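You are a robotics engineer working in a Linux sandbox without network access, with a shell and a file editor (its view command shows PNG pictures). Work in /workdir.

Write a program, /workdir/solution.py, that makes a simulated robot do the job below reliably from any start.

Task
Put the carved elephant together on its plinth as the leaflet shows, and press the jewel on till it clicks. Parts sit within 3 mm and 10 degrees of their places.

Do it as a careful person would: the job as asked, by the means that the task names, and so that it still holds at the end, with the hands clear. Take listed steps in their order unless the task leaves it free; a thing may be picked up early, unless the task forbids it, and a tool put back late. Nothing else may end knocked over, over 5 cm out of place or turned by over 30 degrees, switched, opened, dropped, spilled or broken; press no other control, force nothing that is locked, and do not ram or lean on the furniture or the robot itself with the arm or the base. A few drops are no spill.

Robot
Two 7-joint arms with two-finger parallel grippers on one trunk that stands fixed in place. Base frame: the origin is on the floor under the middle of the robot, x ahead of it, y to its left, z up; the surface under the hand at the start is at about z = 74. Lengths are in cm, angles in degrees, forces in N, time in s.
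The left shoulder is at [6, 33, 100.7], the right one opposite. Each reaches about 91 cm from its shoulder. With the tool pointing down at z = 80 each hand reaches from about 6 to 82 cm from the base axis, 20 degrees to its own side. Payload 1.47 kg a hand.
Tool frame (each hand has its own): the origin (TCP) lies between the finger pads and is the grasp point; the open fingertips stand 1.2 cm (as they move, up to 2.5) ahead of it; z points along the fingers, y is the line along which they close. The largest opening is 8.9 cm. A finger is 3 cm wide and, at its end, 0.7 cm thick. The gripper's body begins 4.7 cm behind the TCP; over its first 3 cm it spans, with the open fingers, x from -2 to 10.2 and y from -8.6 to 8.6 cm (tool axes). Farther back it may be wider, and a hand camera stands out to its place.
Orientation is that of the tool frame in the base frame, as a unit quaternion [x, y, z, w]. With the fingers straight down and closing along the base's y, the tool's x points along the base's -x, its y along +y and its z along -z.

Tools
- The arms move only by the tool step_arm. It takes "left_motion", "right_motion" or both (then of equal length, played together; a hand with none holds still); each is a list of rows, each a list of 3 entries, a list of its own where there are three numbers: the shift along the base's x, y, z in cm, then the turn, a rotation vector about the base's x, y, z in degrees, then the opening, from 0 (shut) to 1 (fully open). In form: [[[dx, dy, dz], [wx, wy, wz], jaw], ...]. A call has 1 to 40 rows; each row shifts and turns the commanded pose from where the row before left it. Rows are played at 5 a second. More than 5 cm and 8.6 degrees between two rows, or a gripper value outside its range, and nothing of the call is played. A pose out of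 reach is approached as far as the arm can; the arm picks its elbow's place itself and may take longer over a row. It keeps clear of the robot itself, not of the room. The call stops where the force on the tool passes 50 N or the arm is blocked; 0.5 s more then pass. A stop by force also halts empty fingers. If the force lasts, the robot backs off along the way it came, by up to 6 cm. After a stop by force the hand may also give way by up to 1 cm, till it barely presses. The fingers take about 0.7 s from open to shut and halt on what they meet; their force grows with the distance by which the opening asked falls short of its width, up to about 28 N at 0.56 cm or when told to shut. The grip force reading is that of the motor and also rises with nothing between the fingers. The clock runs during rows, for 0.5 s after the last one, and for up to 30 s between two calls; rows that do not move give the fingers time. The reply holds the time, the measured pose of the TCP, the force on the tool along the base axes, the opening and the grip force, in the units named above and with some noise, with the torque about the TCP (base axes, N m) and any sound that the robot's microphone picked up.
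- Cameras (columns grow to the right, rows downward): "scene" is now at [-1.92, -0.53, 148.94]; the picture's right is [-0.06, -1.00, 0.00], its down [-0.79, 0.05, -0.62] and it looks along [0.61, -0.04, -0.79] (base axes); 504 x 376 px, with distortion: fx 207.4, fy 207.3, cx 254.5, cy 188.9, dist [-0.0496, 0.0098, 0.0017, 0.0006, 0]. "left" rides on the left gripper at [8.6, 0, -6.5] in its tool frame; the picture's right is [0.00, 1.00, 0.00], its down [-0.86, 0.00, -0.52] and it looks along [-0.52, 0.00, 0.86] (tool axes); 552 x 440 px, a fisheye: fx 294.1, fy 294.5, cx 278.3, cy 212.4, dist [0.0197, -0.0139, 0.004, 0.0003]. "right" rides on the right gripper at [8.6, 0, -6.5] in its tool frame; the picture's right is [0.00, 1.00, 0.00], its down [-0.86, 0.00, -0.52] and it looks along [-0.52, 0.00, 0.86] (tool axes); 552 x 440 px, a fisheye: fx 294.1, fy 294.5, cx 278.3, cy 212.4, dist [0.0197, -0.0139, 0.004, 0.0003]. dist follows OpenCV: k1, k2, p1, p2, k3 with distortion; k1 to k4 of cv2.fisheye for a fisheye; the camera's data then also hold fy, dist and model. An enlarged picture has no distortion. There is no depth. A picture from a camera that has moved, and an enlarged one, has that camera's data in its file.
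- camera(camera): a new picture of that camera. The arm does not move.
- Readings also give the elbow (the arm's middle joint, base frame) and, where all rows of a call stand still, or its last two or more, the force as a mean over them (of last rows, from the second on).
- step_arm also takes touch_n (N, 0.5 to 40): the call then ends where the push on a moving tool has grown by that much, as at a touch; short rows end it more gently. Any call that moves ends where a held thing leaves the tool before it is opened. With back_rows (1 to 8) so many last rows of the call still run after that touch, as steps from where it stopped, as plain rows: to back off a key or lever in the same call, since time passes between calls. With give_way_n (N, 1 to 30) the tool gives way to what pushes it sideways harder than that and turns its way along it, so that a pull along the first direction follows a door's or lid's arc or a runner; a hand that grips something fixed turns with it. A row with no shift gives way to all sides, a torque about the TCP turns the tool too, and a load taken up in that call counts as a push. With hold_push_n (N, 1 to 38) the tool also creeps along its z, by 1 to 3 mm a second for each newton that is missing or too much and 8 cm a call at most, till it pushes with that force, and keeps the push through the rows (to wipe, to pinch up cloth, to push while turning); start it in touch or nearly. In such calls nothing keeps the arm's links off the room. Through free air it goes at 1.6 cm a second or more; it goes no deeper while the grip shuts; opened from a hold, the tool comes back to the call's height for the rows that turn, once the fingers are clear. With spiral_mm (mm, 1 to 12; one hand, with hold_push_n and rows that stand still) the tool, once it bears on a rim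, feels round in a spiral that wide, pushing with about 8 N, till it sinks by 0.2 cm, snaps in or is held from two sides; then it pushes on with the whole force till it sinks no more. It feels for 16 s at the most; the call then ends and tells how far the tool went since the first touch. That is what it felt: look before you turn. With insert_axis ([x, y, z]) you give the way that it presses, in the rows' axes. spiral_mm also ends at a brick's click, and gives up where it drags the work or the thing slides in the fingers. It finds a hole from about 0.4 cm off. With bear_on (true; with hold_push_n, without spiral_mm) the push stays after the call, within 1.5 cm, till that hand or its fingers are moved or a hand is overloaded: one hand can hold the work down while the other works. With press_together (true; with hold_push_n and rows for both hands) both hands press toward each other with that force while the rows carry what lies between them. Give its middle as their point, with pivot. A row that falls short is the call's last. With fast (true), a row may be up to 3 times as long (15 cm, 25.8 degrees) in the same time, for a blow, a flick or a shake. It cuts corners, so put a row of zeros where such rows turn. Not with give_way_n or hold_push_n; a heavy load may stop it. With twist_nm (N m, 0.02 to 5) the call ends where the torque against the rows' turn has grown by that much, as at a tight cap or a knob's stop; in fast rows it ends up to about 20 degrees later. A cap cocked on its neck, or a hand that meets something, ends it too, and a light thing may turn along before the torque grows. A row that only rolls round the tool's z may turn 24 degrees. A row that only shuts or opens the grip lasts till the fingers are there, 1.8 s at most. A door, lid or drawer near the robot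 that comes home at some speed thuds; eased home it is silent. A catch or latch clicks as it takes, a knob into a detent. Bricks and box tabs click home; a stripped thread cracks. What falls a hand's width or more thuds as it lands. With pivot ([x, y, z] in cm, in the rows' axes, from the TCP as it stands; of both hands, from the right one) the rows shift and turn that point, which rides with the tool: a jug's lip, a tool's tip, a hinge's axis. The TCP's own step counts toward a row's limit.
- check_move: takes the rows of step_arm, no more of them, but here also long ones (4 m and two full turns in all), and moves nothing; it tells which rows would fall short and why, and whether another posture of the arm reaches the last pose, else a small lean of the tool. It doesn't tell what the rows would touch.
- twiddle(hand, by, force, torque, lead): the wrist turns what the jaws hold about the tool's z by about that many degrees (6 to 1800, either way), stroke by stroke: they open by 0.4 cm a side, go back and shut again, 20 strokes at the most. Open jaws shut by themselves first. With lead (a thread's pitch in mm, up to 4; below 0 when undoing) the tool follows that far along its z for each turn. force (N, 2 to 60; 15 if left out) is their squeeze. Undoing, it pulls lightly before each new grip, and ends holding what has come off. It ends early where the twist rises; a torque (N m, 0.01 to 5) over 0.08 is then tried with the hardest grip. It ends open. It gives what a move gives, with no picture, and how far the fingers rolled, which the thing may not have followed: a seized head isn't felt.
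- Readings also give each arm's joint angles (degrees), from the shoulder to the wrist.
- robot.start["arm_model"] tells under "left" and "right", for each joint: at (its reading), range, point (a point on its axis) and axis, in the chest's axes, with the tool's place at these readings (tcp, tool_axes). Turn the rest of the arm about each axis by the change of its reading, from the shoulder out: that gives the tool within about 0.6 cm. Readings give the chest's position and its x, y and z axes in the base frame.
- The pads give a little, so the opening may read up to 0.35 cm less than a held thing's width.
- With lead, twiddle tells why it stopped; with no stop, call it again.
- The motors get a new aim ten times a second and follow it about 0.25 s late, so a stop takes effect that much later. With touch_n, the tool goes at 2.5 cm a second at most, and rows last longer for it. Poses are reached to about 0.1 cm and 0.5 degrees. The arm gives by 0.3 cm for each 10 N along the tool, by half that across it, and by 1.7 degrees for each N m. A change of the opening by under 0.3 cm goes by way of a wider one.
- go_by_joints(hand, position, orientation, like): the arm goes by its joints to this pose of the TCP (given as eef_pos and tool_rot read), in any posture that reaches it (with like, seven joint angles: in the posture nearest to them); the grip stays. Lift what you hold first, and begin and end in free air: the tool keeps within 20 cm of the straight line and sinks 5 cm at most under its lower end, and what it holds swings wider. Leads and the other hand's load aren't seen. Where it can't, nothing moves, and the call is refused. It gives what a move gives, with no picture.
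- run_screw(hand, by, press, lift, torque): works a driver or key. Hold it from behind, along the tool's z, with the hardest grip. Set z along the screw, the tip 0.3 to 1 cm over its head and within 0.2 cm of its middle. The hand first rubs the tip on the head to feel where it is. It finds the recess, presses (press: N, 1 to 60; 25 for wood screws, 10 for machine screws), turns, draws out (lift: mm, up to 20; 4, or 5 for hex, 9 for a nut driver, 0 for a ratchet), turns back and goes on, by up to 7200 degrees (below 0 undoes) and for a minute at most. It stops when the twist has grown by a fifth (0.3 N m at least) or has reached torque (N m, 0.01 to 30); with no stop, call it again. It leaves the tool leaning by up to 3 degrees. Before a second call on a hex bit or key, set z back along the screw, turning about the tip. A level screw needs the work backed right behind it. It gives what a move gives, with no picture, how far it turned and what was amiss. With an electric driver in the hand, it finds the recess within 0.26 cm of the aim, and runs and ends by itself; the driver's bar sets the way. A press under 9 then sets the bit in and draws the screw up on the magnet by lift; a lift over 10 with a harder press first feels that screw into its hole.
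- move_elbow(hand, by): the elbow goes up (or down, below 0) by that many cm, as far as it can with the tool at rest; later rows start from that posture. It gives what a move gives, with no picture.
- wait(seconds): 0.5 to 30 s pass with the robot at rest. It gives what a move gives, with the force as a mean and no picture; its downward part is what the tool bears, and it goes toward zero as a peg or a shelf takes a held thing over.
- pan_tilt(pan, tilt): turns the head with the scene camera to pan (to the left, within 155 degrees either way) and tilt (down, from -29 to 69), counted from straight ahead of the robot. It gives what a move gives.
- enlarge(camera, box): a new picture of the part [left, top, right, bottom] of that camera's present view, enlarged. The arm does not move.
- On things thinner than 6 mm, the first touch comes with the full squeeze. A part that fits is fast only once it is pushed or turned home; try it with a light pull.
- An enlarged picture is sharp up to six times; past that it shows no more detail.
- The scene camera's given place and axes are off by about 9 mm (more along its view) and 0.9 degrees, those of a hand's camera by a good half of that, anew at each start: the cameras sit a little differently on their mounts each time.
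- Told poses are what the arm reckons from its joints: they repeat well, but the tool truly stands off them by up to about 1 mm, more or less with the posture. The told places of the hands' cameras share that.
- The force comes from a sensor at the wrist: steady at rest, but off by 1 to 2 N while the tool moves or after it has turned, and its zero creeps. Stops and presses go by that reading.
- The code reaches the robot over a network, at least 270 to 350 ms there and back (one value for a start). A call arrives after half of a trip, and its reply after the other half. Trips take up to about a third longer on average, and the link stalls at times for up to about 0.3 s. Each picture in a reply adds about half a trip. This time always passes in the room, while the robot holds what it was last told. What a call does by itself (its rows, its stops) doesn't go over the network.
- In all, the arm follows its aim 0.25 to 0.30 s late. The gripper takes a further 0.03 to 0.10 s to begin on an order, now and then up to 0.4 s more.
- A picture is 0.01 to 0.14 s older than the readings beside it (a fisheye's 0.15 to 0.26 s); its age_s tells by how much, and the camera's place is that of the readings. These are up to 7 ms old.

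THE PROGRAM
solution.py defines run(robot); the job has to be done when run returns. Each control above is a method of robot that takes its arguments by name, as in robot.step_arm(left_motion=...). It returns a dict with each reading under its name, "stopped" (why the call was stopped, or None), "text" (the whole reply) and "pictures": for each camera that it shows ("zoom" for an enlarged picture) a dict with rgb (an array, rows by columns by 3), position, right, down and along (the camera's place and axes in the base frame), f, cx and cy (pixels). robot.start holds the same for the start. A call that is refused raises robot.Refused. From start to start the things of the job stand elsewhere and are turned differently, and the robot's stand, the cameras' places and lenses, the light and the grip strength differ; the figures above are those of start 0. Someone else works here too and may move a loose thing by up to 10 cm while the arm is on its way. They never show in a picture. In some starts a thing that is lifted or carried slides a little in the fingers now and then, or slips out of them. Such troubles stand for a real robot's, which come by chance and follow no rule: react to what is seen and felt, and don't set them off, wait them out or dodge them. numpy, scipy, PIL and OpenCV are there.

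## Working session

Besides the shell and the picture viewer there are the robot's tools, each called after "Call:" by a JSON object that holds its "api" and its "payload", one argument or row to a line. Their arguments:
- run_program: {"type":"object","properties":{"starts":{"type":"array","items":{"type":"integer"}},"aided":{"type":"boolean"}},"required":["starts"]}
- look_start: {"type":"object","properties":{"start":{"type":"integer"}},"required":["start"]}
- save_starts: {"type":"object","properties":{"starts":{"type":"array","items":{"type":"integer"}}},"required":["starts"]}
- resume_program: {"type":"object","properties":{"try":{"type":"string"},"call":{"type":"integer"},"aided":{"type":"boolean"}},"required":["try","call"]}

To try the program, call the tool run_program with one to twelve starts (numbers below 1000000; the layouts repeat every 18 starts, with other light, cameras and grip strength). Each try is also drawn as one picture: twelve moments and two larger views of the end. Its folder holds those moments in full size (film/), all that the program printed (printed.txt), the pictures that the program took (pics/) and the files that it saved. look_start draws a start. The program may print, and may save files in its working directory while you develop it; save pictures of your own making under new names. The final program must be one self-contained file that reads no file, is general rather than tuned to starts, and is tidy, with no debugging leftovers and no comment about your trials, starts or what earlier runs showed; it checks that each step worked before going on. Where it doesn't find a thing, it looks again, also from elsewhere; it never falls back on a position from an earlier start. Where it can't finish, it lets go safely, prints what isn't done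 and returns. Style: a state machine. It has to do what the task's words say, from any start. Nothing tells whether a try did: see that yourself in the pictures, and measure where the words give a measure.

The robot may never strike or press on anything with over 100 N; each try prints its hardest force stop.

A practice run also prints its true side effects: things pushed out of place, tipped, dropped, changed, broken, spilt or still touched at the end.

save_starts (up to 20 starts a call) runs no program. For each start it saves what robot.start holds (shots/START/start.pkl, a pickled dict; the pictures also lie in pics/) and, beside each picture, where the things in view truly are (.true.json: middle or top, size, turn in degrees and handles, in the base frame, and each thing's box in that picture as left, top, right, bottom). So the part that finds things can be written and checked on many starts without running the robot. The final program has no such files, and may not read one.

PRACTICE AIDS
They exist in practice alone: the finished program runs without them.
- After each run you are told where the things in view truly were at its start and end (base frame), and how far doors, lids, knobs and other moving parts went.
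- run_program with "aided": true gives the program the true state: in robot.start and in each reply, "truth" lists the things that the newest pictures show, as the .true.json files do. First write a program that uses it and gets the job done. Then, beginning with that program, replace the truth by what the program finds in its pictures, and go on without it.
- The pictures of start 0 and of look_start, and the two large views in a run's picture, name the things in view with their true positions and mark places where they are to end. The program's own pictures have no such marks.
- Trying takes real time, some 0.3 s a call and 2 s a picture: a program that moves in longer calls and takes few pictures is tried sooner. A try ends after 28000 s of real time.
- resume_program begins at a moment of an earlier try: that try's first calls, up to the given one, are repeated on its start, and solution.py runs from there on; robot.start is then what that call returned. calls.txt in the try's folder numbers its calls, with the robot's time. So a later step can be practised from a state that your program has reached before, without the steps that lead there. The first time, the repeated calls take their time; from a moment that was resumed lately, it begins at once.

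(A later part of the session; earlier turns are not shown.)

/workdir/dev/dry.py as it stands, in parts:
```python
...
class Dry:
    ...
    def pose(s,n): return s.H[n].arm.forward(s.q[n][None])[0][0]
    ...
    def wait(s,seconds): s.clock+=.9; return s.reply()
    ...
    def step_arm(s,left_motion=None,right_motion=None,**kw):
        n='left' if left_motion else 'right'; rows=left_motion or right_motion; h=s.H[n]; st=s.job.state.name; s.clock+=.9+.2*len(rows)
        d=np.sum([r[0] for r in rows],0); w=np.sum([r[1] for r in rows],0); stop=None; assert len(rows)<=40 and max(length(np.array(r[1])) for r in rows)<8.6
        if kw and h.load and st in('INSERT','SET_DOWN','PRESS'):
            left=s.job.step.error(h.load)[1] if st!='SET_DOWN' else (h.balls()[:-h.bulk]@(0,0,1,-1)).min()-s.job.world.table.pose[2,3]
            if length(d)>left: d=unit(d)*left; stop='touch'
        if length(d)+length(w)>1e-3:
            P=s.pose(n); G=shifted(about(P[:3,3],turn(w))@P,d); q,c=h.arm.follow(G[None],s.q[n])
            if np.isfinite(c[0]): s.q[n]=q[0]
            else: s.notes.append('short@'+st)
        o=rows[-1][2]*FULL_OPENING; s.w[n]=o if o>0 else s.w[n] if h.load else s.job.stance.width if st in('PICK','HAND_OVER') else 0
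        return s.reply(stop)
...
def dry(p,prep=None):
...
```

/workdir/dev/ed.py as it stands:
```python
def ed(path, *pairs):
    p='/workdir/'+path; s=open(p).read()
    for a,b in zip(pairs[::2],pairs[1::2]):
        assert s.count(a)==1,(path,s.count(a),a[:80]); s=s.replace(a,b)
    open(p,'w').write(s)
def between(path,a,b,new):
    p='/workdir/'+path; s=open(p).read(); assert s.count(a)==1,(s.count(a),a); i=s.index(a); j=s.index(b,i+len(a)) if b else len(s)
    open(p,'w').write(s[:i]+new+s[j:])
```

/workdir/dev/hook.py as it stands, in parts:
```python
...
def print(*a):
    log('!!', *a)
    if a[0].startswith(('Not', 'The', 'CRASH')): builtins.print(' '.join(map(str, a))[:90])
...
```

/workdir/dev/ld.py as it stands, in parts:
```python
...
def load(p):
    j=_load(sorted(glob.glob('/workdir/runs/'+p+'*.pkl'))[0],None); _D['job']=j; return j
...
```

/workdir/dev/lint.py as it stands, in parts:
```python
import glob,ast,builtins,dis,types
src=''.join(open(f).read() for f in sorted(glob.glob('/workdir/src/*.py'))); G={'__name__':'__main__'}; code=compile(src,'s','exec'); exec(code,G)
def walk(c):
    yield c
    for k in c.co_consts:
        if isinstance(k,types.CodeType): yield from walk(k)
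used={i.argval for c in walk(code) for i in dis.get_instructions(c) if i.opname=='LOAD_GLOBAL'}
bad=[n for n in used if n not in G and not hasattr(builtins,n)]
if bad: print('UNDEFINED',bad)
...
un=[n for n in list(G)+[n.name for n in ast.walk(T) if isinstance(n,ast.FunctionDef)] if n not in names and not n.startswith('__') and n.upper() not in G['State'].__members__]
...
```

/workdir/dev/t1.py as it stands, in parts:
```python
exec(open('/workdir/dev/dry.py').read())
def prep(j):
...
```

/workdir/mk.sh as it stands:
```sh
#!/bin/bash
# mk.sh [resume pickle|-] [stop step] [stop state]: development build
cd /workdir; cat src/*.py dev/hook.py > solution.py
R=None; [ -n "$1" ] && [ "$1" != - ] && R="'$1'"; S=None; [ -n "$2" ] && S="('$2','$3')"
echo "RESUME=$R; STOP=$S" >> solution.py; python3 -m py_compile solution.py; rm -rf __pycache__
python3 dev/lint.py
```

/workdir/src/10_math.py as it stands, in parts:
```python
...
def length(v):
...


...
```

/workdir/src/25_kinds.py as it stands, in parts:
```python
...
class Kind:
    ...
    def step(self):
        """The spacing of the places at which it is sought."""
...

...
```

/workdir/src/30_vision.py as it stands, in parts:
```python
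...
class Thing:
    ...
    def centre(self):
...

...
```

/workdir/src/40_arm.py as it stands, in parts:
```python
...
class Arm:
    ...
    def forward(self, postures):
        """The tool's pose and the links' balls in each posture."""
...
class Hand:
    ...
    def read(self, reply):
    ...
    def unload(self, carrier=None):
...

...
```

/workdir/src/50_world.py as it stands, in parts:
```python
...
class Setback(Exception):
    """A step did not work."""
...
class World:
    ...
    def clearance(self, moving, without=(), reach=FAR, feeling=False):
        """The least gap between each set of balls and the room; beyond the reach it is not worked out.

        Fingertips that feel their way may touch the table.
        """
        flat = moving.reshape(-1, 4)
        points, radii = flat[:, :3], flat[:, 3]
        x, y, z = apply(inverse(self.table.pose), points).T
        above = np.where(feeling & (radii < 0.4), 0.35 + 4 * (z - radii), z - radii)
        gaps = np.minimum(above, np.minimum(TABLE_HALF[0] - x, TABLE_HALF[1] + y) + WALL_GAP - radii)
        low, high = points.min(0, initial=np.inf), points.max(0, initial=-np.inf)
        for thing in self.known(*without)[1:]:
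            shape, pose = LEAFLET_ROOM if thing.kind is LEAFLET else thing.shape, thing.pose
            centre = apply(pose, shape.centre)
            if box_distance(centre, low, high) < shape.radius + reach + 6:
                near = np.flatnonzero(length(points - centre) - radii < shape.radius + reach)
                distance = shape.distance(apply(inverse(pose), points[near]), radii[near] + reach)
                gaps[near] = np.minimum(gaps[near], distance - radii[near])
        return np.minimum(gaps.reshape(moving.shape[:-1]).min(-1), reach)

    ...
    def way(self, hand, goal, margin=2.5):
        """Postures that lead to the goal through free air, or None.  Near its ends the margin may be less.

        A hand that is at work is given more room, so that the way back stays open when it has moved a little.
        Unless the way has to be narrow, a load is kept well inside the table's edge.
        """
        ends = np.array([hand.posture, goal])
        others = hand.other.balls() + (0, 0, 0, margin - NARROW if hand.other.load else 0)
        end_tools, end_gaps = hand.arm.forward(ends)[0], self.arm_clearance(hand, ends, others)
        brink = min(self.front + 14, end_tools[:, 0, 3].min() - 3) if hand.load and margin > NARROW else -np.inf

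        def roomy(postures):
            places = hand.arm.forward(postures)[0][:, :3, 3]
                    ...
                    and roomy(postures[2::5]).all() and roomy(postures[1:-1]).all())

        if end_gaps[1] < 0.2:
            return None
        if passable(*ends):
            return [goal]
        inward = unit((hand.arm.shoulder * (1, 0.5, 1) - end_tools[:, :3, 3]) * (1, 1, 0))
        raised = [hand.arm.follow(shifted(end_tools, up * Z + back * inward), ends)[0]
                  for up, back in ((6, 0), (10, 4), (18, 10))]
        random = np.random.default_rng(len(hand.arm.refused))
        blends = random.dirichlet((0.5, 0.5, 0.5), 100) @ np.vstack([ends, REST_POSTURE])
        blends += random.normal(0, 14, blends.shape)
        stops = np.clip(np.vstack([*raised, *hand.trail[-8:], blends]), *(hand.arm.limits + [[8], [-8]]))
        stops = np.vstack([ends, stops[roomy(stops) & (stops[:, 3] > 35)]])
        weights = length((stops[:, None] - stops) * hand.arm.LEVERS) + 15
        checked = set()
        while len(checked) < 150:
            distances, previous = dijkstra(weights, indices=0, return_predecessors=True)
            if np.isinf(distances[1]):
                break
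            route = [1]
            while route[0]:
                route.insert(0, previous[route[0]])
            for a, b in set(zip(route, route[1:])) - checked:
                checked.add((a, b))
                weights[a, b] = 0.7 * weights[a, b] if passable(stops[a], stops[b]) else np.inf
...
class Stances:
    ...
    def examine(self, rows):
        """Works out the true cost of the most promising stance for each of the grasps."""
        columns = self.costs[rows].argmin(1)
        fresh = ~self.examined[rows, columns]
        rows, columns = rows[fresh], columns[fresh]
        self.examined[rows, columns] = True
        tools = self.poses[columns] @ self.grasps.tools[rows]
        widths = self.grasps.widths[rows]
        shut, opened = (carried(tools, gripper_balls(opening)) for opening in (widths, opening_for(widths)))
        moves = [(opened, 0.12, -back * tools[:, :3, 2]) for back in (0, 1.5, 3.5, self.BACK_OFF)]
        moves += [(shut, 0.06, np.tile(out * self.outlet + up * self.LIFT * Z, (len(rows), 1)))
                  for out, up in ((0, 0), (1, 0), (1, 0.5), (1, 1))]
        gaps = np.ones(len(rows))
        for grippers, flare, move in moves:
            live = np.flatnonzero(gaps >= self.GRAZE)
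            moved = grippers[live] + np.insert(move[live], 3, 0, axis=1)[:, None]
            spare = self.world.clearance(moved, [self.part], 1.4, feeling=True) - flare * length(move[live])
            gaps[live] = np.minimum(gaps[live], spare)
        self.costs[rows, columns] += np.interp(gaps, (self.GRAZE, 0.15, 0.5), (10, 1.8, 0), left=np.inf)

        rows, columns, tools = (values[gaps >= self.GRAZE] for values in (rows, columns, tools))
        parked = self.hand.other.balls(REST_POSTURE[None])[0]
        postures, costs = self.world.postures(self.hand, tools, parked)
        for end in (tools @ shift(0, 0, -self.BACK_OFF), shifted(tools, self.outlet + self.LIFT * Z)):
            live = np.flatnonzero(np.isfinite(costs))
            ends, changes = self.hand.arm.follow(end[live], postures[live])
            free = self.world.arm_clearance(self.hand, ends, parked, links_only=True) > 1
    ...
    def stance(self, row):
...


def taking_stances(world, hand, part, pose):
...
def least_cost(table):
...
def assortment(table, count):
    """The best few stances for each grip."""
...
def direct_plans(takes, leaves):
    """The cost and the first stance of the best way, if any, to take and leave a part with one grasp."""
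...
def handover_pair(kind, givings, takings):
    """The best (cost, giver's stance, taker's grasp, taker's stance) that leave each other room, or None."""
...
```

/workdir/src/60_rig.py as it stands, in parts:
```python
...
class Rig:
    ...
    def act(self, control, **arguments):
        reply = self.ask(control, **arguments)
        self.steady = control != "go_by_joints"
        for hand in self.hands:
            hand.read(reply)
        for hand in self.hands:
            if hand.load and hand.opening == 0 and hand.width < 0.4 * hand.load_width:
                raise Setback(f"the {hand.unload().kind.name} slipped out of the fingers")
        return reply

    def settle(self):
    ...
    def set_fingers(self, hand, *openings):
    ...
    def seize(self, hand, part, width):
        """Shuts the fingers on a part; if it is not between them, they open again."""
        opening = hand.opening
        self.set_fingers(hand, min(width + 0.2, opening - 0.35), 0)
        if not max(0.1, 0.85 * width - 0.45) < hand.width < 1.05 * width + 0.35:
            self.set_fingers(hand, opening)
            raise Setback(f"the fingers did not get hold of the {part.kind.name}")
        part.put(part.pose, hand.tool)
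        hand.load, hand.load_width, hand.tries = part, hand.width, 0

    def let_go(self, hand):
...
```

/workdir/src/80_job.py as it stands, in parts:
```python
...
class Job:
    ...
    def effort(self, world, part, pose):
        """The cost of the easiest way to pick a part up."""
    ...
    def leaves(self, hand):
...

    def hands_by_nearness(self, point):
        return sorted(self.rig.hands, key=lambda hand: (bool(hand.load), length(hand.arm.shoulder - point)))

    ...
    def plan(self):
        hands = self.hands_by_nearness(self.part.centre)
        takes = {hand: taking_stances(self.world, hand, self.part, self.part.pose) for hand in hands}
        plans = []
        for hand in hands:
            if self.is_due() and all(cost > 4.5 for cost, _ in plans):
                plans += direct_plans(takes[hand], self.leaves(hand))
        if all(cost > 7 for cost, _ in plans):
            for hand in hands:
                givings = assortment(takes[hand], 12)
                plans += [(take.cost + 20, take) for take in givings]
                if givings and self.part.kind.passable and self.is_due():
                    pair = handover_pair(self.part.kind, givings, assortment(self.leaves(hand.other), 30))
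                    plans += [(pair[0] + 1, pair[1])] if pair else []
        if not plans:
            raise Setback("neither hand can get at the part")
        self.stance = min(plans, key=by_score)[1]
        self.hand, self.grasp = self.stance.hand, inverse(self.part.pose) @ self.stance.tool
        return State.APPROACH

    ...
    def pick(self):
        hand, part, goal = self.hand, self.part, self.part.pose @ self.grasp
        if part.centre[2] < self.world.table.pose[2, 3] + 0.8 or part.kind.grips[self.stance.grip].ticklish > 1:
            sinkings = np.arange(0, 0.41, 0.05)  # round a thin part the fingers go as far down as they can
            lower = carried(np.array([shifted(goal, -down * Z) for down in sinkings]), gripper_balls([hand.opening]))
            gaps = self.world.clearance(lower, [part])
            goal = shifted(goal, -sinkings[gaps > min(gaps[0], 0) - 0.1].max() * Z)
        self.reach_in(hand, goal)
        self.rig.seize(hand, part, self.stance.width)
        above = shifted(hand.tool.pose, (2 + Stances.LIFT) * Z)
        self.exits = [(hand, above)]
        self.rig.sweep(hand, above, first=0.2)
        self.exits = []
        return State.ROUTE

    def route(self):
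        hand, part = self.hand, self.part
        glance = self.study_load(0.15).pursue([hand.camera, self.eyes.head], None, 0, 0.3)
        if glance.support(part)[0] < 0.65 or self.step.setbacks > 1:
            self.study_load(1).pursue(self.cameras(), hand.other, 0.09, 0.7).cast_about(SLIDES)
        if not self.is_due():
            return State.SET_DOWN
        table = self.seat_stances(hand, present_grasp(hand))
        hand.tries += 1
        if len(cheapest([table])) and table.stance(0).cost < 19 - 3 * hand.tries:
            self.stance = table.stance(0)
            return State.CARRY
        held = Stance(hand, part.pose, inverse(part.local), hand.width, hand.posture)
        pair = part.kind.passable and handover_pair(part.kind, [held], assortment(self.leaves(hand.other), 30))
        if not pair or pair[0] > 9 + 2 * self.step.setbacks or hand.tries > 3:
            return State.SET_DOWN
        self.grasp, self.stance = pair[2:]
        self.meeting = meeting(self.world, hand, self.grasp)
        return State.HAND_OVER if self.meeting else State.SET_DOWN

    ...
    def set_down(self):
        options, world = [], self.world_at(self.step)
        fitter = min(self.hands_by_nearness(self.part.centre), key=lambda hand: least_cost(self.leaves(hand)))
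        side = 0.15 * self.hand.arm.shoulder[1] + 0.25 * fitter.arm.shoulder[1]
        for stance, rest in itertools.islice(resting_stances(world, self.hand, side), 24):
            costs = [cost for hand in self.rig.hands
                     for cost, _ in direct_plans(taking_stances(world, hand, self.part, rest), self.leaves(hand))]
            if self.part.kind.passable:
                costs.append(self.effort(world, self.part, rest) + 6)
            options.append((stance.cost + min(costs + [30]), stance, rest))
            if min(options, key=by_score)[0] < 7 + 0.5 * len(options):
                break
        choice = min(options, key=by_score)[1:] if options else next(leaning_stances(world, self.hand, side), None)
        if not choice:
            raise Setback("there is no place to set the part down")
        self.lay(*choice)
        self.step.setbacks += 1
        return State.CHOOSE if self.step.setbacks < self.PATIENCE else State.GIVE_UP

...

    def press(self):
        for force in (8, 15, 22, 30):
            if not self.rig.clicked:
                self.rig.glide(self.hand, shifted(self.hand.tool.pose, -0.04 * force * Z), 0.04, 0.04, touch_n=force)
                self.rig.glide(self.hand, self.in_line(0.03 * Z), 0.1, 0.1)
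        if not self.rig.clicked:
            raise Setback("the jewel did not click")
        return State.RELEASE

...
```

```bash
cd /workdir && for k in leg body saddle head tusk ear tail cup jewel; do echo -n "$k: "; for r in 019 020 021; do python3 dev/picks.py $r $k | grep -o ' w[0-9.]*' ; done | sort -t w -k2 -n | uniq -c | awk '{printf "%s x%s  ", $2,$1}'; echo; done; grep -h "slipped\|left the tool" runs/02[012]_*/log.txt | cut -c1-60,130-330 | head -20
```

```text
leg: w2.33 x1  w2.35 x1  w2.36 x2  w2.39 x20  w2.4 x25  w2.41 x2  w2.43 x10  w2.44 x28  w2.45 x10  
body: w5.75 x2  w5.76 x5  w5.77 x3  w5.78 x1  w5.79 x1  w5.8 x7  w5.81 x3  
saddle: w x6  w4.56 x1  w6.67 x1  w6.71 x1  w6.72 x7  w6.73 x4  w6.75 x4  w6.76 x4  w6.77 x1  
head: w x6  w4.35 x11  w4.36 x5  w4.37 x6  w4.38 x1  w4.39 x1  
tusk: w x12  w0.79 x2  w0.8 x7  w0.81 x3  w0.82 x3  w0.83 x3  w0.84 x29  w0.85 x6  w3.99 x1  w5.28 x8  w5.53 x1  w5.59 x1  w5.6 x1  w5.61 x1  
ear: w0.47 x2  w0.48 x6  w0.49 x3  w0.53 x3  
tail: w x2  w0.0 x1  w0.76 x1  w0.79 x1  w0.81 x1  w0.88 x1  w0.92 x1  w1.12 x1  w1.96 x1  w2.01 x2  w2.39 x1  w5.47 x1  
cup: w0.0 x1  w4.16 x1  w4.19 x1  
jewel: w2.24 x3  w2.29 x1  
 329  603.4     step r [ 58.24 -21.15  84.25] F [0.2, -0.2, 0 (right hand): the held thing left the tool; the commanded pose is now the measured one
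 329  603.4 !! head: the head slipped out of the fingers
 501 1009.7 !! right tusk: the tusk slipped out of the finge
 502 1010.7     step r [49.74 -1.08 83.71] F [-0.1, 0.0, 0.1ht hand): the held thing left the tool; the commanded pose is now the measured one
 377  693.3     go_b r [ 54.46 -12.84  83.46] F [1.3, 0.4, 1 hand): the held thing left the tool; the commanded pose is now the measured one
 377  693.3 !! left tusk: the tusk slipped out of the finger
 717 1392.2     go_b l [51.88 15.29 85.33] F [0.0, 4.1, -2.7thing left the tool; the commanded pose is now the measured one heard: thud
 717 1392.2 !! tail: the tail slipped out of the fingers
 595 1094.8     go_b r [49.   11.54 96.07] F [-1.7, 2.1, 2.2 thing left the tool; the commanded pose is now the measured one heard: thud
 595 1094.8 !! tail: the tail slipped out of the fingers
 630 1178.6     step r [ 72.78 -39.21  77.23] F [-0.1, 0.0, and): the held thing left the tool; the commanded pose is now the measured one
 294  511.5     go_b r [ 35.56 -20.84  83.46] F [-0.1, -0.2,d): the held thing left the tool; the commanded pose is now the measured one
 294  511.5 !! saddle: the saddle slipped out of the fingers
 225  442.6     go_b l [82.42 25.15 93.61] F [-0.4, 0.0, 0.1e held thing left the tool; the commanded pose is now the measured one
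 225  442.6 !! leg 4: the leg slipped out of the fingers
 544  988.5     step r [54.32 -2.62 79.05] F [-0.1, -0.2, -0ped in row 11 (right hand): the held thing left the tool; the commanded pose is now the measured one
 678 1276.4     go_b l [ 66.71 -14.8   91.36] F [1.1, 0.0, 0he held thing left the tool; the commanded pose is now the measured one
 678 1276.4 !! tail: the tail slipped out of the fingers
 203  402.4 !! leg 4: the leg slipped out of the fingers
 204  403.4     go_b l [ 77.42  14.61 105.18] F [0.2, -0.4, eld thing left the tool; the commanded pose is now the measured one
```

```bash
cd /workdir && cat solution.py | tail -50; cat runs/022*/printed.txt | head -40 | cut -c1-400
```

```text
GRIP=6.45
def run(robot):
    def show(r):
        t=[x['centre'] for x in r.get('truth') or [] if x['name']=='saddle']
        print(r.get('clock'), r.get('right_eef_pos'), r.get('right_width'), r.get('right_finger_force'), r.get('stopped'), t, [l for l in r['text'].split('\n') if 'heard' in l])
    g=GRIP/8.89
    show(robot.step_arm(right_motion=[[[0,0,0],[0,0,0],7.0/8.89],[[0,0,0],[0,0,0],g]]))
    m=[0]
    while m[-1]<7: m.append(min(7,m[-1]+min(.2+.3*m[-1],2)))
    show(robot.step_arm(right_motion=[[[0,0,b-a],[0,0,0],g] for a,b in zip(m,m[1:])]))
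    for k in range(2): show(robot.camera(camera='scene'))
    show(robot.wait(seconds=.5))
496.8 [35.49, -20.86, 76.49] 6.75 5.6 None [[35.6, -20.9, 76.2]] []
499.7 [35.5, -20.87, 83.52] 6.49 0.1 None [[37.5, -18.7, 76.5]] []
None None None None None [[37.8, -20.4, 76.2]] []
None None None None None [[37.8, -20.4, 76.2]] []
502.3 [35.48, -20.87, 83.48] 6.49 0.1 None [[37.8, -20.4, 76.2]] []
```

```bash
cd /workdir && ls runs | tail -3; head -3 runs/022*/calls.txt | cut -c1-200; tail -9 runs/022*/calls.txt | cut -c1-200; grep -n "" runs/021_start32/log.txt | awk '$2>=216 && $2<=228' | cut -c1-220
cat > solution.py <<'E'
def run(robot):
    def show(r):
        t=[x['centre'] for x in r.get('truth') or [] if x['name']=='saddle']
        print(r.get('clock'), r.get('right_eef_pos'), r.get('right_width'), r.get('right_finger_force'), r.get('stopped'), t, [l for l in r['text'].split('\n') if 'heard' in l])
    show(robot.start)
    g=(robot.start['right_width']-0.45)/8.89
    show(robot.step_arm(right_motion=[[[0,0,0],[0,0,0],g]]))
    m=[0]
    while m[-1]<7: m.append(min(7,m[-1]+min(.2+.3*m[-1],2)))
    show(robot.step_arm(right_motion=[[[0,0,b-a],[0,0,0],g] for a,b in zip(m,m[1:])]))
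    for k in range(2): show(robot.camera(camera='scene'))
    show(robot.wait(seconds=2))
    show(robot.camera(camera='scene'))
E
```

```text
021_start40
022_start27
dry
1 3.7 s go_by_joints
2 7.9 s go_by_joints
3 9.4 s pan_tilt
283 489.3 s wait
284 489.7 s enlarge
285 491.4 s step_arm
286 495.3 s step_arm
287 496.8 s step_arm
288 499.7 s step_arm
289 500.2 s camera
290 500.7 s camera
291 502.3 s wait
181: 216  420.3     go_b l [84.98 33.6  92.04] F [-0.1, -0.3, 0.2] w 0.0 q [ -2  50   3  62 -10  40   6] dq 0 
182: 219  425.9     go_b l [79.7  51.64 84.21] F [-0.1, 0.2, -0.2] w 0.0 q [-32  54  16  72  48  39  66] dq 1 
183: 221  427.2   fit leg ['s', 'l', 'l'] moved [-0.11 -0.11  0.03  0.12  0.52 -0.  ] doubt 0.081 sup [0.84 1.  ] true-est [-0.01  0.08  0.  ] yaw 24.0/-60 tilt 90
184: 221  427.2 PLAN leg 4 (real 654 cpu 137)
185: 221  427.2 !! leg 4: neither hand can get at the part
186: 221  427.2 RECOVER leg 4 (real 655 cpu 137)
187: 221  427.2 SEEK leg 4 (real 655 cpu 137)
188: 222  430.8     go_b l [ 41.2   25.   115.83] F [0.4, 0.7, 0.1] w 0.0 q [-40 -27  37 104  16  98  -1] dq 2 
```

Call:
{"api": "resume_program", "payload": {
  "try": "022_start27",
  "call": 286,
  "aided": true
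}}

```text
start 27: the program ran to its end; ended at 504 s after 6 calls; force stops 0; side effects: none; picture: runs/023_start27/film.png
truly, at the start (base frame, cm): oval plinth middle [49.9, -8.8, 74.9], turned -99.0 degrees; elephant leg middle [51.3, 12.3, 77.2], turned -169.0 degrees; elephant leg middle [53.7, 26.6, 77.2], turned 14.0 degrees; elephant leg middle [73.2, 11.3, 77.2], turned -171.0 degrees; elephant leg middle [60.5, -9.1, 77.2], turned 107.0 degrees; elephant body middle [35.7, 15.1, 77.9], turned 119.0 degrees; elephant head middle [52.6, -30.1, 77.0], turned -85.0 degrees; elephant ear middle [40.5, -31.9, 78.1], turned 74.0 degrees; elephant ear middle [38.7, -38.3, 78.1], turned 74.0 degrees; elephant tail middle [34.0, -43.9, 75.2], turned -44.0 degrees; wooden tusk middle [54.6, -51.5, 75.7], turned -77.0 degrees; wooden tusk middle [59.5, -50.4, 75.7], turned -77.0 degrees; saddle middle [35.6, -20.8, 76.2], turned 12.0 degrees; lotus cup middle [34.3, -6.5, 75.5], turned 59.0 degrees; flame jewel middle [40.9, -1.1, 75.7], turned -179.0 degrees; ear holder middle [38.7, -38.3, 76.6], turned -106.0 degrees
truly, at the end (base frame, cm): oval plinth middle [49.9, -8.8, 74.9], turned -99.0 degrees; elephant leg middle [48.0, -11.5, 78.0], turned 21.0 degrees; elephant leg middle [48.9, -5.6, 78.0], turned 106.0 degrees; elephant leg middle [51.9, -6.0, 78.0], turned -126.0 degrees; elephant body middle [50.3, -6.8, 84.3], turned 81.0 degrees; elephant head middle [52.6, -30.1, 77.0], turned -85.0 degrees; elephant ear middle [40.5, -31.9, 78.1], turned 74.0 degrees; elephant ear middle [38.7, -38.3, 78.1], turned 74.0 degrees; elephant tail middle [34.0, -43.9, 75.2], turned -44.0 degrees; wooden tusk middle [54.6, -51.5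, 75.7], turned -77.0 degrees; saddle middle [35.6, -20.8, 76.2], turned 12.0 degrees; lotus cup middle [34.3, -6.5, 75.5], turned 59.0 degrees; flame jewel middle [40.9, -1.1, 75.7], turned -179.0 degrees; ear holder middle [38.7, -38.3, 76.6], turned -106.0 degrees; tusk rest middle [57.0, -50.9, 74.9], turned -77.0 degrees; leaflet middle [75.5, -13.9, 87.3], turned -94.0 degrees
495.3 [35.47, -20.87, 76.47] 7.68 0.0 None [[35.6, -20.8, 76.2]] []
496.6 [35.49, -20.86, 76.49] 7.28 0.1 None [[35.6, -20.8, 76.2]] []
499.4 [35.52, -20.82, 83.49] 7.28 0.0 None [[35.6, -20.8, 76.2]] []
None None None None None [[35.6, -20.8, 76.2]] []
None None None None None [[35.6, -20.8, 76.2]] []
503.4 [35.5, -20.86, 83.46] 7.28 0.1 None [[35.6, -20.8, 76.2]] []
None None None None None [[35.6, -20.8, 76.2]] []
```

```bash
cd /workdir && awk '$1>=192 && $1<=206' runs/021_start32/log.txt | cut -c1-200
```

```text
 192  383.0   fit leg ['s', 'l'] moved [ 0.03 -0.04 -0.   -0.02 -0.02  0.  ] doubt 0.069 sup [0.9 1. ] true-est [-0.    0.11 -0.07] yaw 28.0/-1 tilt 0
 192  383.0 PLAN leg 4 (real 617 cpu 132)
 192  383.0   stance left cost 0.8 tilt 0 tip [-0.6 -0.   1.9] dir [ 0.  0. -1.] q [  1.  57.   3.  60.  -3.  63. -12.]
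 192  383.0 APPROACH leg 4 (real 617 cpu 132)
 193  385.4     step l [68.18 30.16 91.11] F [0.9, 0.0, 0.1] w 3.36 q [  4  23  -6 101  20  44  18] rows 1  
 194  387.4     go_b l [75.02 29.56 86.44] F [1.4, 0.1, 0.5] w 3.36 q [  1  53   3  55  -3  72 -12] dq 1 
 196  388.7   fit leg ['s', 'l', 'l'] moved [-0.01 -0.01  0.   -0.02  0.02  0.  ] doubt 0.050 sup [0.89 1.  ] true-est [ 0.    0.12 -0.07] yaw 28.0/-1 tilt 0
 196  388.7 PICK leg 4 (real 621 cpu 133)
 197  390.7     step l [74.97 29.56 83.94] F [0.6, 0.1, 0.0] w 3.36 q [  1  54   3  58  -2  69 -12] rows 2  
 198  394.6     step l [74.99 29.56 79.41] F [0.3, -0.2, 0.3] w 3.36 q [  1  57   3  60  -3  63 -12] rows 15 {'touch_n': 3.5} 
 199  396.2     step l [74.99 29.55 79.44] F [-0.2, -0.2, 0.2] w 2.39 q [  1  56   3  60  -3  63 -12] rows 2  
 200  399.1     step l [74.97 29.51 86.41] F [-0.1, -0.1, -0.5] w 2.39 q [  1  52   3  56  -2  72 -12] rows 10  
 200  399.1 ROUTE leg 4 (real 625 cpu 133)
 202  399.1   fit leg ['l', 's'] moved [-0.07 -0.01  0.03  0.14  0.03 -0.21] doubt 0.042 sup [0.78 0.96] true-est [ 0.03  0.05 -0.03] yaw 29.0/-1 tilt 0
 202  399.1   stance left cost 0.4 tilt 0 tip [-0.53  0.17  1.9 ] dir [ 0. -0. -1.] q [33. 49.  1. 73. -1. 58. 48.]
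 202  399.1 CARRY leg 4 (real 627 cpu 133)
 203  402.4     go_b l [ 77.4   14.58 105.4 ] F [0.3, 0.2, -0.3] w 0.0 q [16 38  0 57 -8 62 32] dq 3  heard: thud
 203  402.4 !! leg 4: the leg slipped out of the fingers
 203  402.4 RECOVER leg 4 (real 629 cpu 133)
 203  402.4 SEEK leg 4 (real 629 cpu 133)
 204  403.4     go_b l [ 77.42  14.61 105.18] F [0.2, -0.4, -0.8] w 0.0 q [16 38  0 57 -8 62 32] dq 46 stopped (left hand): the held thing left the tool; the commanded pose is now the measured one
 204  403.4 !! leg 4: stopped (left hand): the held thing left the tool; the commanded pose is now the measured one
 204  403.4 RECOVER leg 4 (real 629 cpu 133)
 204  403.4 SEEK leg 4 (real 629 cpu 133)
 205  404.6     go_b l [ 77.43  14.59 105.42] F [0.6, -0.1, 0.2] w 0.0 q [16 38  0 57 -8 62 32] dq 0 
 206  407.4     go_b l [ 57.57  31.49 132.03] F [0.2, 0.1, 0.1] w 0.0 q [-20  -7  22  78  -3  76  22] dq 0 
```

```bash
cd /workdir && python3 - <<'E'
s=open('solution.py').read()
s=s.replace("    show(robot.start)\n    g=(robot.start['right_width']-0.45)/8.89","    r=robot.step_arm(right_motion=[[[0,0,0],[0,0,0],7/8.89],[[0,0,0],[0,0,0],0]]); show(r)\n    g=(r['right_width']-0.45)/8.89")
open('solution.py','w').write(s)
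E
```

```text
(no output)
```

Call:
{"api": "resume_program", "payload": {
  "try": "022_start27",
  "call": 286,
  "aided": true
}}

```text
start 27: the program ran to its end; ended at 506 s after 7 calls; force stops 0; side effects: elephant saddle is still touched; picture: runs/024_start27/film.png
truly, at the start (base frame, cm): oval plinth middle [49.9, -8.8, 74.9], turned -99.0 degrees; elephant leg middle [51.3, 12.3, 77.2], turned -169.0 degrees; elephant leg middle [53.7, 26.6, 77.2], turned 14.0 degrees; elephant leg middle [73.2, 11.3, 77.2], turned -171.0 degrees; elephant leg middle [60.5, -9.1, 77.2], turned 107.0 degrees; elephant body middle [35.7, 15.1, 77.9], turned 119.0 degrees; elephant head middle [52.6, -30.1, 77.0], turned -85.0 degrees; elephant ear middle [40.5, -31.9, 78.1], turned 74.0 degrees; elephant ear middle [38.7, -38.3, 78.1], turned 74.0 degrees; elephant tail middle [34.0, -43.9, 75.2], turned -44.0 degrees; wooden tusk middle [54.6, -51.5, 75.7], turned -77.0 degrees; wooden tusk middle [59.5, -50.4, 75.7], turned -77.0 degrees; saddle middle [35.6, -20.8, 76.2], turned 12.0 degrees; lotus cup middle [34.3, -6.5, 75.5], turned 59.0 degrees; flame jewel middle [40.9, -1.1, 75.7], turned -179.0 degrees; ear holder middle [38.7, -38.3, 76.6], turned -106.0 degrees
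truly, at the end (base frame, cm): oval plinth middle [49.9, -8.8, 74.9], turned -99.0 degrees; elephant leg middle [48.0, -11.5, 78.0], turned 21.0 degrees; elephant leg middle [48.9, -5.6, 78.0], turned 106.0 degrees; elephant leg middle [51.9, -6.0, 78.0], turned -126.0 degrees; elephant body middle [50.3, -6.8, 84.3], turned 81.0 degrees; elephant head middle [52.6, -30.1, 77.0], turned -85.0 degrees; elephant ear middle [40.5, -31.9, 78.1], turned 74.0 degrees; elephant ear middle [38.7, -38.3, 78.1], turned 74.0 degrees; elephant tail middle [34.0, -43.9, 75.2], turned -44.0 degrees; wooden tusk middle [54.6, -51.5, 75.7], turned -77.0 degrees; saddle middle [35.7, -20.9, 83.1], turned 12.0 degrees; lotus cup middle [34.3, -6.5, 75.5], turned 59.0 degrees; flame jewel middle [40.9, -1.1, 75.7], turned -179.0 degrees; ear holder middle [38.7, -38.3, 76.6], turned -106.0 degrees; tusk rest middle [57.0, -50.9, 74.9], turned -77.0 degrees; leaflet middle [75.5, -13.9, 87.3], turned -94.0 degrees
497.5 [35.49, -20.86, 76.5] 6.75 27.5 None [[35.6, -20.9, 76.2]] []
498.6 [35.5, -20.85, 76.48] 6.75 11.6 None [[35.6, -20.8, 76.2]] []
501.5 [35.55, -20.86, 83.46] 6.75 11.9 None [[35.7, -20.9, 83.1]] []
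None None None None None [[35.7, -20.9, 83.1]] []
None None None None None [[35.7, -20.9, 83.1]] []
505.5 [35.53, -20.87, 83.42] 6.75 12.0 None [[35.7, -20.9, 83.1]] []
None None None None None [[35.7, -20.9, 83.1]] []
```

```bash
cd /workdir && grep -n -A8 "def tusk_rest_shape\|def tusk_shape\|def tail_shape" src/20_models.py; python3 dev/picks.py 021 tusk | cut -c1-200
```

```text
77:def tusk_shape():
78-    return Shape(
79-        ("ivory", lathe((0, 0.43), (1.19, 0.42), (2.33, 0.36), (3.36, 0.25), (4.18, 0.07))),
80-        ("pale", lathe((-1.10, 0.19), (-0.90, 0.30), (0, 0.30))))
81-
82-
83-def ear_shape():
84-    half, crown, pit, chin, cheek = 0.24, (1.42, 1.47), (0.91, 0), (1.24, -0.21), (1.49, -0.96)
85-    return Shape(
--
94:def tail_shape():
95-    return Shape(
96-        ("red", post((0, 0.30, 0.29), (-0.74, 0.30, 0.29), (-0.97, 0.18, 0.17))),
97-        ("red", post((0, 0.55, 0.54), (0.89, 0.55, 0.54))),
98-        *tube("red", (-0.35, 0.60, 0.33), (-0.93, 0.62, 0.36), (-1.49, 0.25, 0.35), (-1.83, -0.37, 0.32),
99-              (-1.93, -1.14, 0.28), (-1.94, -1.98, 0.30), (-2.04, -2.80, 0.45), (-2.11, -3.23, 0.42),
100-              (-2.17, -3.68, 0.20), (-2.19, -3.82, 0.08)))
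101-
102-
--
129:def tusk_rest_shape():
130-    return Shape(
131-        ("oak", post((0, 2.80, 5.00), (0.80, 2.80, 5.00))),
132-        *[("oak", post((0.80, 0.30, 5.00), (1.82, 0.30, 5.00)) + x * X) for x in (-2.08, 1.30)])
133-
134-
135-def leg_holder_shape():
136-    return Shape(
137-        ("oak", post((0, 10.2, 2.80), (2, 10.2, 2.80))),
28 
 433 P r c4.9 t15 [.22 -.82 1.44] [-.5 -.87 0] te[-.05 0 .07] w5.59 
 439 H l c2.1 t44 [-.55 0 1.92] [-.97 0 -.26] te[-.04 .08 .17] !448 part has shifted in the fi 
 463 H l c1.5 t45 [.6 0 2.48] [1. 0 0] te[-.13 2.15 -4.57] !470 part has shifted in the fi 
 485 H l c1.5 t45 [.6 0 2.48] [1. 0 0] te[-1.5 -2.52 -5.21] !493 part has shifted in the fi !510 ound no way there; nothing !526 ound no way there; nothing SET
29 
 394 P r c6.6 t16 [.01 0 2.51] [-.97 0 .26] te[.04 -.06 -.16] w0.85 REL 
 454 P r c4.5 t15 [.22 .82 1.44] [.87 .5 0] te[.09 .1 -.16] w5.53 
 460 H l c2.5 t60 [.41 0 2.05] [1. 0 0] te[.06 .1 -.14] w0.85 REL
31 
 373 P r c4.2 t1 [.42 .42 1.44] [.71 .71 0] te[-.05 -.04 -.19] w5.28 
 384 H l c2.2 t53 [.13 0 1.14] [-.71 0 -.71] te[.1 -.02 -.21] w0.84 !404 left arm has no free way REL 
 456 P r c4.4 t2 [.42 .42 1.44] [.71 .71 0] te[-.06 -.03 -.18] w5.28 
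 462 H l c1.9 t60 [-.41 0 2.03] [-1. 0 0] te[-.06 .02 -.17] w0.84 REL
37 
 385 P r c1.8 t31 [-.28 0 2.03] [.87 0 .5] te[.02 -.02 .04] w0.84 SET 
 404 P r c1.3 t11 [-.01 0 2.51] [.97 0 .26] te[.06 0 .16] T w0.84 REL 
 454 P r c4.8 t15 [-.73 .42 1.44] [-.26 .97 0] te[.04 -.01 0] w5.6 
 460 H l c1.5 t59 [-.73 0 1.87] [-.97 0 -.26] te[.09 .08 .09] !469 part has shifted in the fi 
 484 H l c1.3 t46 [.6 0 2.48] [1. 0 0] te[-1.77 5.98 -13.17] !491 part has shifted in the fi 
 506 H l c1.3 t46 [.6 0 2.48] [1. 0 0] te[-6.86 -4.25 -14.39] !514 part has shifted in the fi SET !543 part is not where it was !557 part is not where it was
40 
 367 P r c5.7 t15 [.73 -.42 1.44] [.26 -.97 0] te[-.01 -.07 .12] w5.61 
 373 H l c2.1 t44 [-.55 0 1.92] [-.97 0 -.26] te[-.03 -.03 .13] T !386 fingers met something on t 
 399 H l c2.0 t60 [.41 0 2.05] [1. 0 0] te[-.1 .05 .14] !401 ound no way there; nothing 
 413 H l c1.5 t45 [.6 0 2.48] [1. 0 0] te[-3.01 1.44 -5.03] !421 part has shifted in the fi !439 ound no way there; nothing !466 part is not clearly seen i SET
```

```bash
cd /workdir && for r in 017 019 020 021; do python3 dev/picks.py $r tail | cut -c1-220; done; ls runs/dry; grep -n "RUMP\|def body_shape" -A1 src/20_models.py | head -20
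```

```text
8 !614 ound no way there; nothing 
 631 P r c6.2 t10 [.51 .4 -.04] [-.26 .97 0] te[.07 -.02 .02] T w1.89 
 638 H l c3.0 t0 [-3.13 0 -3.7] [0 0 -1.] te[.07 0 .14] !639 ound no way there; nothing 
 652 H l c3.0 t0 [-3.13 0 -3.7] [0 0 -1.] te[.05 -.09 .09] w0.77 REL
19 
 683 P r c8.8 t45 [-2.03 -.51 -3.85] [0 .71 -.71] te[.01 -.06 -.13] T w0.79 SET 
 708 P l c4.6 t4 [-2.03 .25 -2.8] [0 1. 0] te[.08 -.09 -.16] w0.92 
 714 H r c3.4 t15 [-.68 0 .44] [-.26 0 -.97] te[.11 -.06 -.16] !717 tail slipped out of the fi
6 
 587 P r c5.0 t4 [.6 .38 -.04] [0 1. 0] te[-.06 .05 -.01] w2.01 
 593 H l c3.8 t15 [-2.94 0 -3.66] [.26 0 -.97] te[.01 .05 -.08] !595 tail slipped out of the fi 
 610 P l c5.3 t4 [.6 .38 -.04] [0 1. 0] te[.11 -.02 .04] w2.01 
 616 H r c3.7 t15 [-2.94 0 -3.66] [.26 0 -.97] te[.02 .02 .03] w0.81 REL
7 
 626 P r c11.8 t15 [-2.03 -.04 -3.93] [0 .97 -.26] te[.17 -.22 .14] T T w0.0 !631 fingers did not get hold o 
 653 P r c4.9 t4 [-2.03 .25 -2.8] [0 1. 0] te[.1 -.18 .1] w0.88 
 659 H l c4.4 t15 [-.68 0 .44] [-.26 0 -.97] te[.01 -.13 .19] w1.12 SET SET
29 
 622 P r c3.2 t5 [-1.4 -.29 -.98] [-.07 -.99 -.09] te[.02 .11 -.08] w2.39 
 633 H l c8.0 t90 [-1.33 .9 -1.17] [.01 1. 0] te[.05 .23 -.05] w5.47 !652 ound no way there; nothing !661 ound no way there; nothing !678 tail slipped out of the fi
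31 
 618 P r c2.8 t2 [1.11 -.49 -.38] [-.08 -1. .03] te[0 .01 -.14] w1.96 
 624 H l c5.0 t0 [-3.06 0 -3.5] [0 0 -1.] te[-.07 .05 -.17] w0.76 REL
0.pkl
1.pkl
10.pkl
14.pkl
15.pkl
19.pkl
2.pkl
22.pkl
3.pkl
4.pkl
5.pkl
9.pkl
15:RUMP = np.array([-4.40, 0, 5.20])
16-EAR_SLOT = np.array([-0.40, 0.90, HEAD_TOP])
--
40:def body_shape():
41-    return Shape(
--
47:        ("gold", lathe((-2, 0.82), (-0.13, 0.81), (0, 0.75)) + RUMP),
48:        ("hole", square_hole(0, 0.34, 0.34) + RUMP),
49-        *[("hole", round_hole(0, 0.45) + at) for at in LEG_HOLES])
```

```bash
cd /workdir && cat > /tmp/e1.py <<'E'
exec(open('/workdir/dev/ed.py').read())
ed('src/60_rig.py',
'''            if hand.load and hand.opening == 0 and hand.width < 0.4 * hand.load_width:
                raise Setback(f"the {hand.unload().kind.name} slipped out of the fingers")
        return reply
''','''            if hand.load and hand.width < hand.load_width - 0.25:
                self.feel_for_load(hand)
        return reply

    def feel_for_load(self, hand):
        """Shuts the fingers after a load that has given way, to feel whether it is still there."""
        least, hand.load_width = max(0.4 * hand.load_width, 0.25), 0
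        for _ in range(2):
            self.set_fingers(hand, 0, 0)
        if hand.width < least:
            raise Setback(f"the {hand.unload().kind.name} slipped out of the fingers")
        self.ease(hand)
        raise Setback("the part has shifted in the fingers")

    def ease(self, hand):
        """Holds the load no harder than needed, so that it is not shot away if it slips."""
        hand.load_width = hand.width
        if hand.width > 0.8:
            self.set_fingers(hand, hand.width - 0.47)
''',
'''        if not max(0.1, 0.85 * width - 0.45) < hand.width < 1.05 * width + 0.35:''',
'''        if not max(0.1, 0.85 * width - 0.45) < hand.width < width + 0.22:''',
'''        hand.load, hand.load_width, hand.tries = part, hand.width, 0
''','''        hand.load, hand.tries = part, 0
        self.ease(hand)
''')
ed('src/80_job.py',
'''        if part.centre[2] < self.world.table.pose[2, 3] + 0.8 or part.kind.grips[self.stance.grip].ticklish > 1:
''','''        thin = part.centre[2] < self.world.table.pose[2, 3] + 0.8 or part.kind.grips[self.stance.grip].ticklish > 1
        if thin and part.parent is self.world.table:
''',
'''    def press(self):
''','''    def press(self):
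        self.rig.set_fingers(self.hand, 0)
''')
ed('src/50_world.py',
'0.35 + 4 * (z - radii)','0.5 + 4 * (z - radii)',
'''        moves = [(opened, 0.12, -back * tools[:, :3, 2]) for back in (0, 1.5, 3.5, self.BACK_OFF)]
        moves += [(shut, 0.06, np.tile(out * self.outlet + up * self.LIFT * Z, (len(rows), 1)))
                  for out, up in ((0, 0), (1, 0), (1, 0.5), (1, 1))]
        gaps = np.ones(len(rows))
        for grippers, flare, move in moves:
''','''        moves = [(opened, 0.12 * back, -back * tools[:, :3, 2]) for back in (0, 1.5, 3.5, self.BACK_OFF)]
        moves += [(shut, max(0.15, 0.06 * length(move)), np.tile(move, (len(rows), 1)))
                  for move in (0 * Z, self.outlet, self.outlet + self.LIFT / 2 * Z, self.outlet + self.LIFT * Z)]
        gaps = np.ones(len(rows))
        for grippers, margin, move in moves:
''',
'''            spare = self.world.clearance(moved, [self.part], 1.4, feeling=True) - flare * length(move[live])
            gaps[live] = np.minimum(gaps[live], spare)
''','''            gaps[live] = np.minimum(gaps[live], self.world.clearance(moved, [self.part], 1.4, feeling=True) - margin)
''',
'''                  for up, back in ((6, 0), (10, 4), (18, 10))]''','''                  for up, back in ((6, 0), (3, 12), (10, 4), (18, 10))]''',
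'''        weights = length((stops[:, None] - stops) * hand.arm.LEVERS) + 15
''','''        weights = length((stops[:, None] - stops) * hand.arm.LEVERS) + 15
        if hand.load:
            weights += 3 * np.maximum(0, hand.arm.forward(stops)[0][:, 2, 3] - end_tools[:, 2, 3].max())
''',
'''        Unless the way has to be narrow, a load is kept well inside the table's edge.''',
'''        A load is kept low and, unless the way has to be narrow, well inside the table's edge.''')
ed('dev/dry.py',
"o=rows[-1][2]*FULL_OPENING; s.w[n]=o if o>0 else s.w[n] if h.load else",
"o=rows[-1][2]*FULL_OPENING; s.w[n]=max(o,s.w[n]) if h.load else o if o>0 else")
E
python3 /tmp/e1.py && ./mk.sh - && ls runs/021_start29/*PLAN* | tail -4 && cat > /tmp/t.py <<'E'
exec(open('/workdir/dev/ld.py').read())
import glob
p=[f for f in sorted(glob.glob('/workdir/runs/021_start29/s06*_PLAN.pkl'))][0]
j=load(p[len('/workdir/runs/'):-4]); print(j.part.kind.name, j.part.centre, j.steps[0].part.centre)
for h in j.rig.hands:
    t=taking_stances(j.world,h,j.part,j.part.pose); g=assortment(t,12); L=assortment(j.leaves(h.other),30)
    for s in assortment(t,1): print('take',s.grip,show(s))
    for s in assortment(j.leaves(h.other),1): print('leave',s.grip,show(s))
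    for grip in {s.grip for s in g}:
        pr=handover_pair(j.part.kind,[s for s in g if s.grip==grip],L)
        if pr: print('pair %.1f'%pr[0],grip,'->',show(pr[3]))
E
export OMP_NUM_THREADS=1 OPENBLAS_NUM_THREADS=1; python3 /tmp/t.py
```

```text
runs/021_start29/s0618_PLAN.pkl
runs/021_start29/s0694_PLAN.pkl
runs/021_start29/s0710_PLAN.pkl
runs/021_start29/s0726_PLAN.pkl
tail [ 59.87 -29.67  74.62] [ 61.16 -16.63  75.01]
leave 0 r c2.9 w1.1 tilt0 tip[-0.6   0.    0.38] dir[ 0.  0. -1.] x[-1.  0. -0.] q[ 9. 34.  9. 83. -6. 63. 12.]
leave 9 r c6.1 w0.9 tilt0 tip[-3.06  0.   -3.5 ] dir[ 0.  0. -1.] x[-1.  0. -0.] q[10. 42.  8. 77. -7. 61. 12.]
take 1 r c1.9 w2.0 tilt4 tip[ 0.5  -0.41 -0.  ] dir[ 0. -1.  0.] x[-1.  0.  0.] q[  9.  32.  -5. 109.  10.  40.  84.]
take 2 r c2.7 w2.0 tilt2 tip[ 1.11 -0.49 -0.38] dir[-0.08 -1.    0.03] x[-0.94  0.08  0.34] q[ 11.  31.  -5. 111.   3.  36.  72.]
take 4 r c3.0 w2.3 tilt3 tip[-0.49 -0.41 -0.03] dir[-0.02 -1.   -0.01] x[-0.88  0.02 -0.48] q[  7.  32.  -4. 108.   8.  40. 114.]
take 5 r c3.2 w2.5 tilt12 tip[-0.06 -0.25  0.69] dir[ 0.09 -0.99  0.12] x[0.62 0.15 0.77] q[  2.  30.   0. 114.  18.  30. -54.]
take 6 r c4.5 w2.8 tilt4 tip[-0.82 -0.41 -0.1 ] dir[ 0. -1.  0.] x[0. 0. 1.] q[  5.  32.  -3. 109.   8.  39.  -6.]
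take 7 r c7.4 w5.5 tilt4 tip[ 0.06 -0.42 -1.99] dir[-0.01 -1.    0.  ] x[-0.86  0.01  0.51] q[  7.  29.  -4. 114.   9.  37.  54.]
take 8 r c6.9 w0.9 tilt4 tip[-2.03 -0.27 -2.9 ] dir[ 0. -1.  0.] x[0. 0. 1.] q[  1.  27.   1. 116.   6.  36.  -6.]
leave 7 l c8.9 w5.5 tilt90 tip[-1.7   1.51 -0.95] dir[ 0.01  1.   -0.  ] x[-0.86  0.01  0.51] q[ 29.  64.  -8.  71. 118.  72. -78.]
pair 12.1 5 -> l c8.9 w5.5 tilt90 tip[-1.7   1.51 -0.95] dir[ 0.01  1.   -0.  ] x[-0.86  0.01  0.51] q[ 29.  64.  -8.  71. 118.  72. -78.]
pair 14.8 6 -> l c9.0 w5.5 tilt90 tip[-1.7   0.61 -0.95] dir[ 0.01  1.   -0.  ] x[-0.86  0.01  0.51] q[ 30.  63. -10.  73. 120.  74. -78.]
```

```bash
cd /workdir && cat > /tmp/e2.py <<'E'
exec(open('/workdir/dev/ed.py').read())
ed('src/80_job.py',
'''    def hands_by_nearness(self, point):''','''    def detour(self):
        """What it costs to set the part down and take it anew; this grows with each setback."""
        return 5.5 + 2 * self.step.setbacks + min(12, *(least_cost(self.leaves(hand)) for hand in self.rig.hands))

    def hands_by_nearness(self, point):''',
'''[(take.cost + 20, take) for take in givings]''','''[(take.cost + self.detour() + 1.5, take) for take in givings]''',
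'''pair[0] > 9 + 2 * self.step.setbacks or''','''pair[0] > self.detour() or''',
'''            costs = [cost for hand in self.rig.hands
                     for cost, _ in direct_plans(taking_stances(world, hand, self.part, rest), self.leaves(hand))]
            if self.part.kind.passable:
                costs.append(self.effort(world, self.part, rest) + 6)
            options.append((stance.cost + min(costs + [30]), stance, rest))
''','''            costs = [30]
            for hand in self.rig.hands:
                takes = taking_stances(world, hand, self.part, rest)
                costs += [cost for cost, _ in direct_plans(takes, self.leaves(hand))]
                if self.part.kind.passable:
                    costs.append(least_cost(takes) + least_cost(self.leaves(hand.other)) + 3.5)
            options.append((stance.cost + min(costs), stance, rest))
''')
ed('src/80_job.py','''            for hand in hands:
                givings = assortment(takes[hand], 12)
                plans += [(take.cost + self.detour() + 1.5, take) for take in givings]
''','''            detour = self.detour() + 1.5
            for hand in hands:
                givings = assortment(takes[hand], 12)
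                plans += [(take.cost + detour, take) for take in givings]
''')
E
python3 /tmp/e2.py && ./mk.sh - && export OMP_NUM_THREADS=1 OPENBLAS_NUM_THREADS=1; (python3 dev/dry.py "021_start29/s00*_CHOOSE" "020_start14/s00*_CHOOSE" | tail -3 | cut -c1-500 &  python3 dev/dry.py "019_start4/s00*_CHOOSE" "021_start34/s00*_CHOOSE" | tail -3 | cut -c1-500; wait)
```

```text
019_start4/s00*_CHOOSE sim 828 calls 767 pics 345 cpu 157 HO ['right tusk', 'tail'] SD ['left tusk', 'tail'] {'The elephant is together and the jewel has clicked.': 1} costs ['5.8', '5.8', '10.6', '4.7']
021_start29/s00*_CHOOSE sim 790 calls 750 pics 354 cpu 160 HO ['right tusk', 'tail'] SD ['left tusk', 'tail'] {'The elephant is together and the jewel has clicked.': 1} costs ['6.0', '4.9']
020_start14/s00*_CHOOSE sim 825 calls 768 pics 345 cpu 140 HO ['left tusk', 'tail'] SD ['right tusk', 'tail'] {'The elephant is together and the jewel has clicked.': 1} costs ['5.6', '6.6', '6.6', '7.1', '7.1']Traceback (most recent call last):
  File "/workdir/dev/dry.py", line 48, in <module>
    for p in sys.argv[1:]: dry(p)
                           ~~~^^^
  File "/workdir/dev/dry.py", line 45, in dry
    job.run(); _dump(job,'/workdir/runs/dry/%s.pkl'%p.split('/')[0].split('start')[1]); T=open(_LOG.name).read()
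    ~~~~~~~^^
  File "/workdir/src/80_job.py", line 112, in run
    self.state = getattr(self, self.state.name.lower())()
                 ~~~~~~~~~~~~~~~~~~~~~~~~~~~~~~~~~~~~~~^^
  File "<string>", line 89, in g
  File "/workdir/src/80_job.py", line 529, in seek
    self.eyes.take_stock(views, thorough=True)
    ~~~~~~~~~~~~~~~~~~~~^^^^^^^^^^^^^^^^^^^^^^
  File "<string>", line 51, in _stock2
  File "/workdir/src/70_eyes.py", line 276, in take_stock
    for thing in search(views, kind, poses, places, known, count, enough, phantoms=self.phantoms):
                 ~~~~~~^^^^^^^^^^^^^^^^^^^^^^^^^^^^^^^^^^^^^^^^^^^^^^^^^^^^^^^^^^^^^^^^^^^^^^^^^^
  File "/workdir/src/35_search.py", line 144, in search
    guesses += Finder(view, kind, known, share.mean(0)).guesses(poses, share)
               ~~~~~~^^^^^^^^^^^^^^^^^^^^^^^^^^^^^^^^^^
  File "/workdir/src/35_search.py", line 8, in __init__
    self.colours = cv2.resize(view.colours, None, fx=self.shrink, fy=self.shrink, interpolation=cv2.INTER_AREA)
                              ^^^^^^^^^^^^
    val = self.func(instance)
  File "/workdir/src/30_vision.py", line 68, in colours
    return np.log(cv2.GaussianBlur(self.rgb.astype(np.float32), (0, 0), 0.8) + 14) @ CHANNELS.T
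                                   ^^^^^^^^^^^^^^^
AttributeError: 'NoneType' object has no attribute 'astype'
```

```bash
cd /workdir; ./mk.sh -
```

```text
(no output)
```

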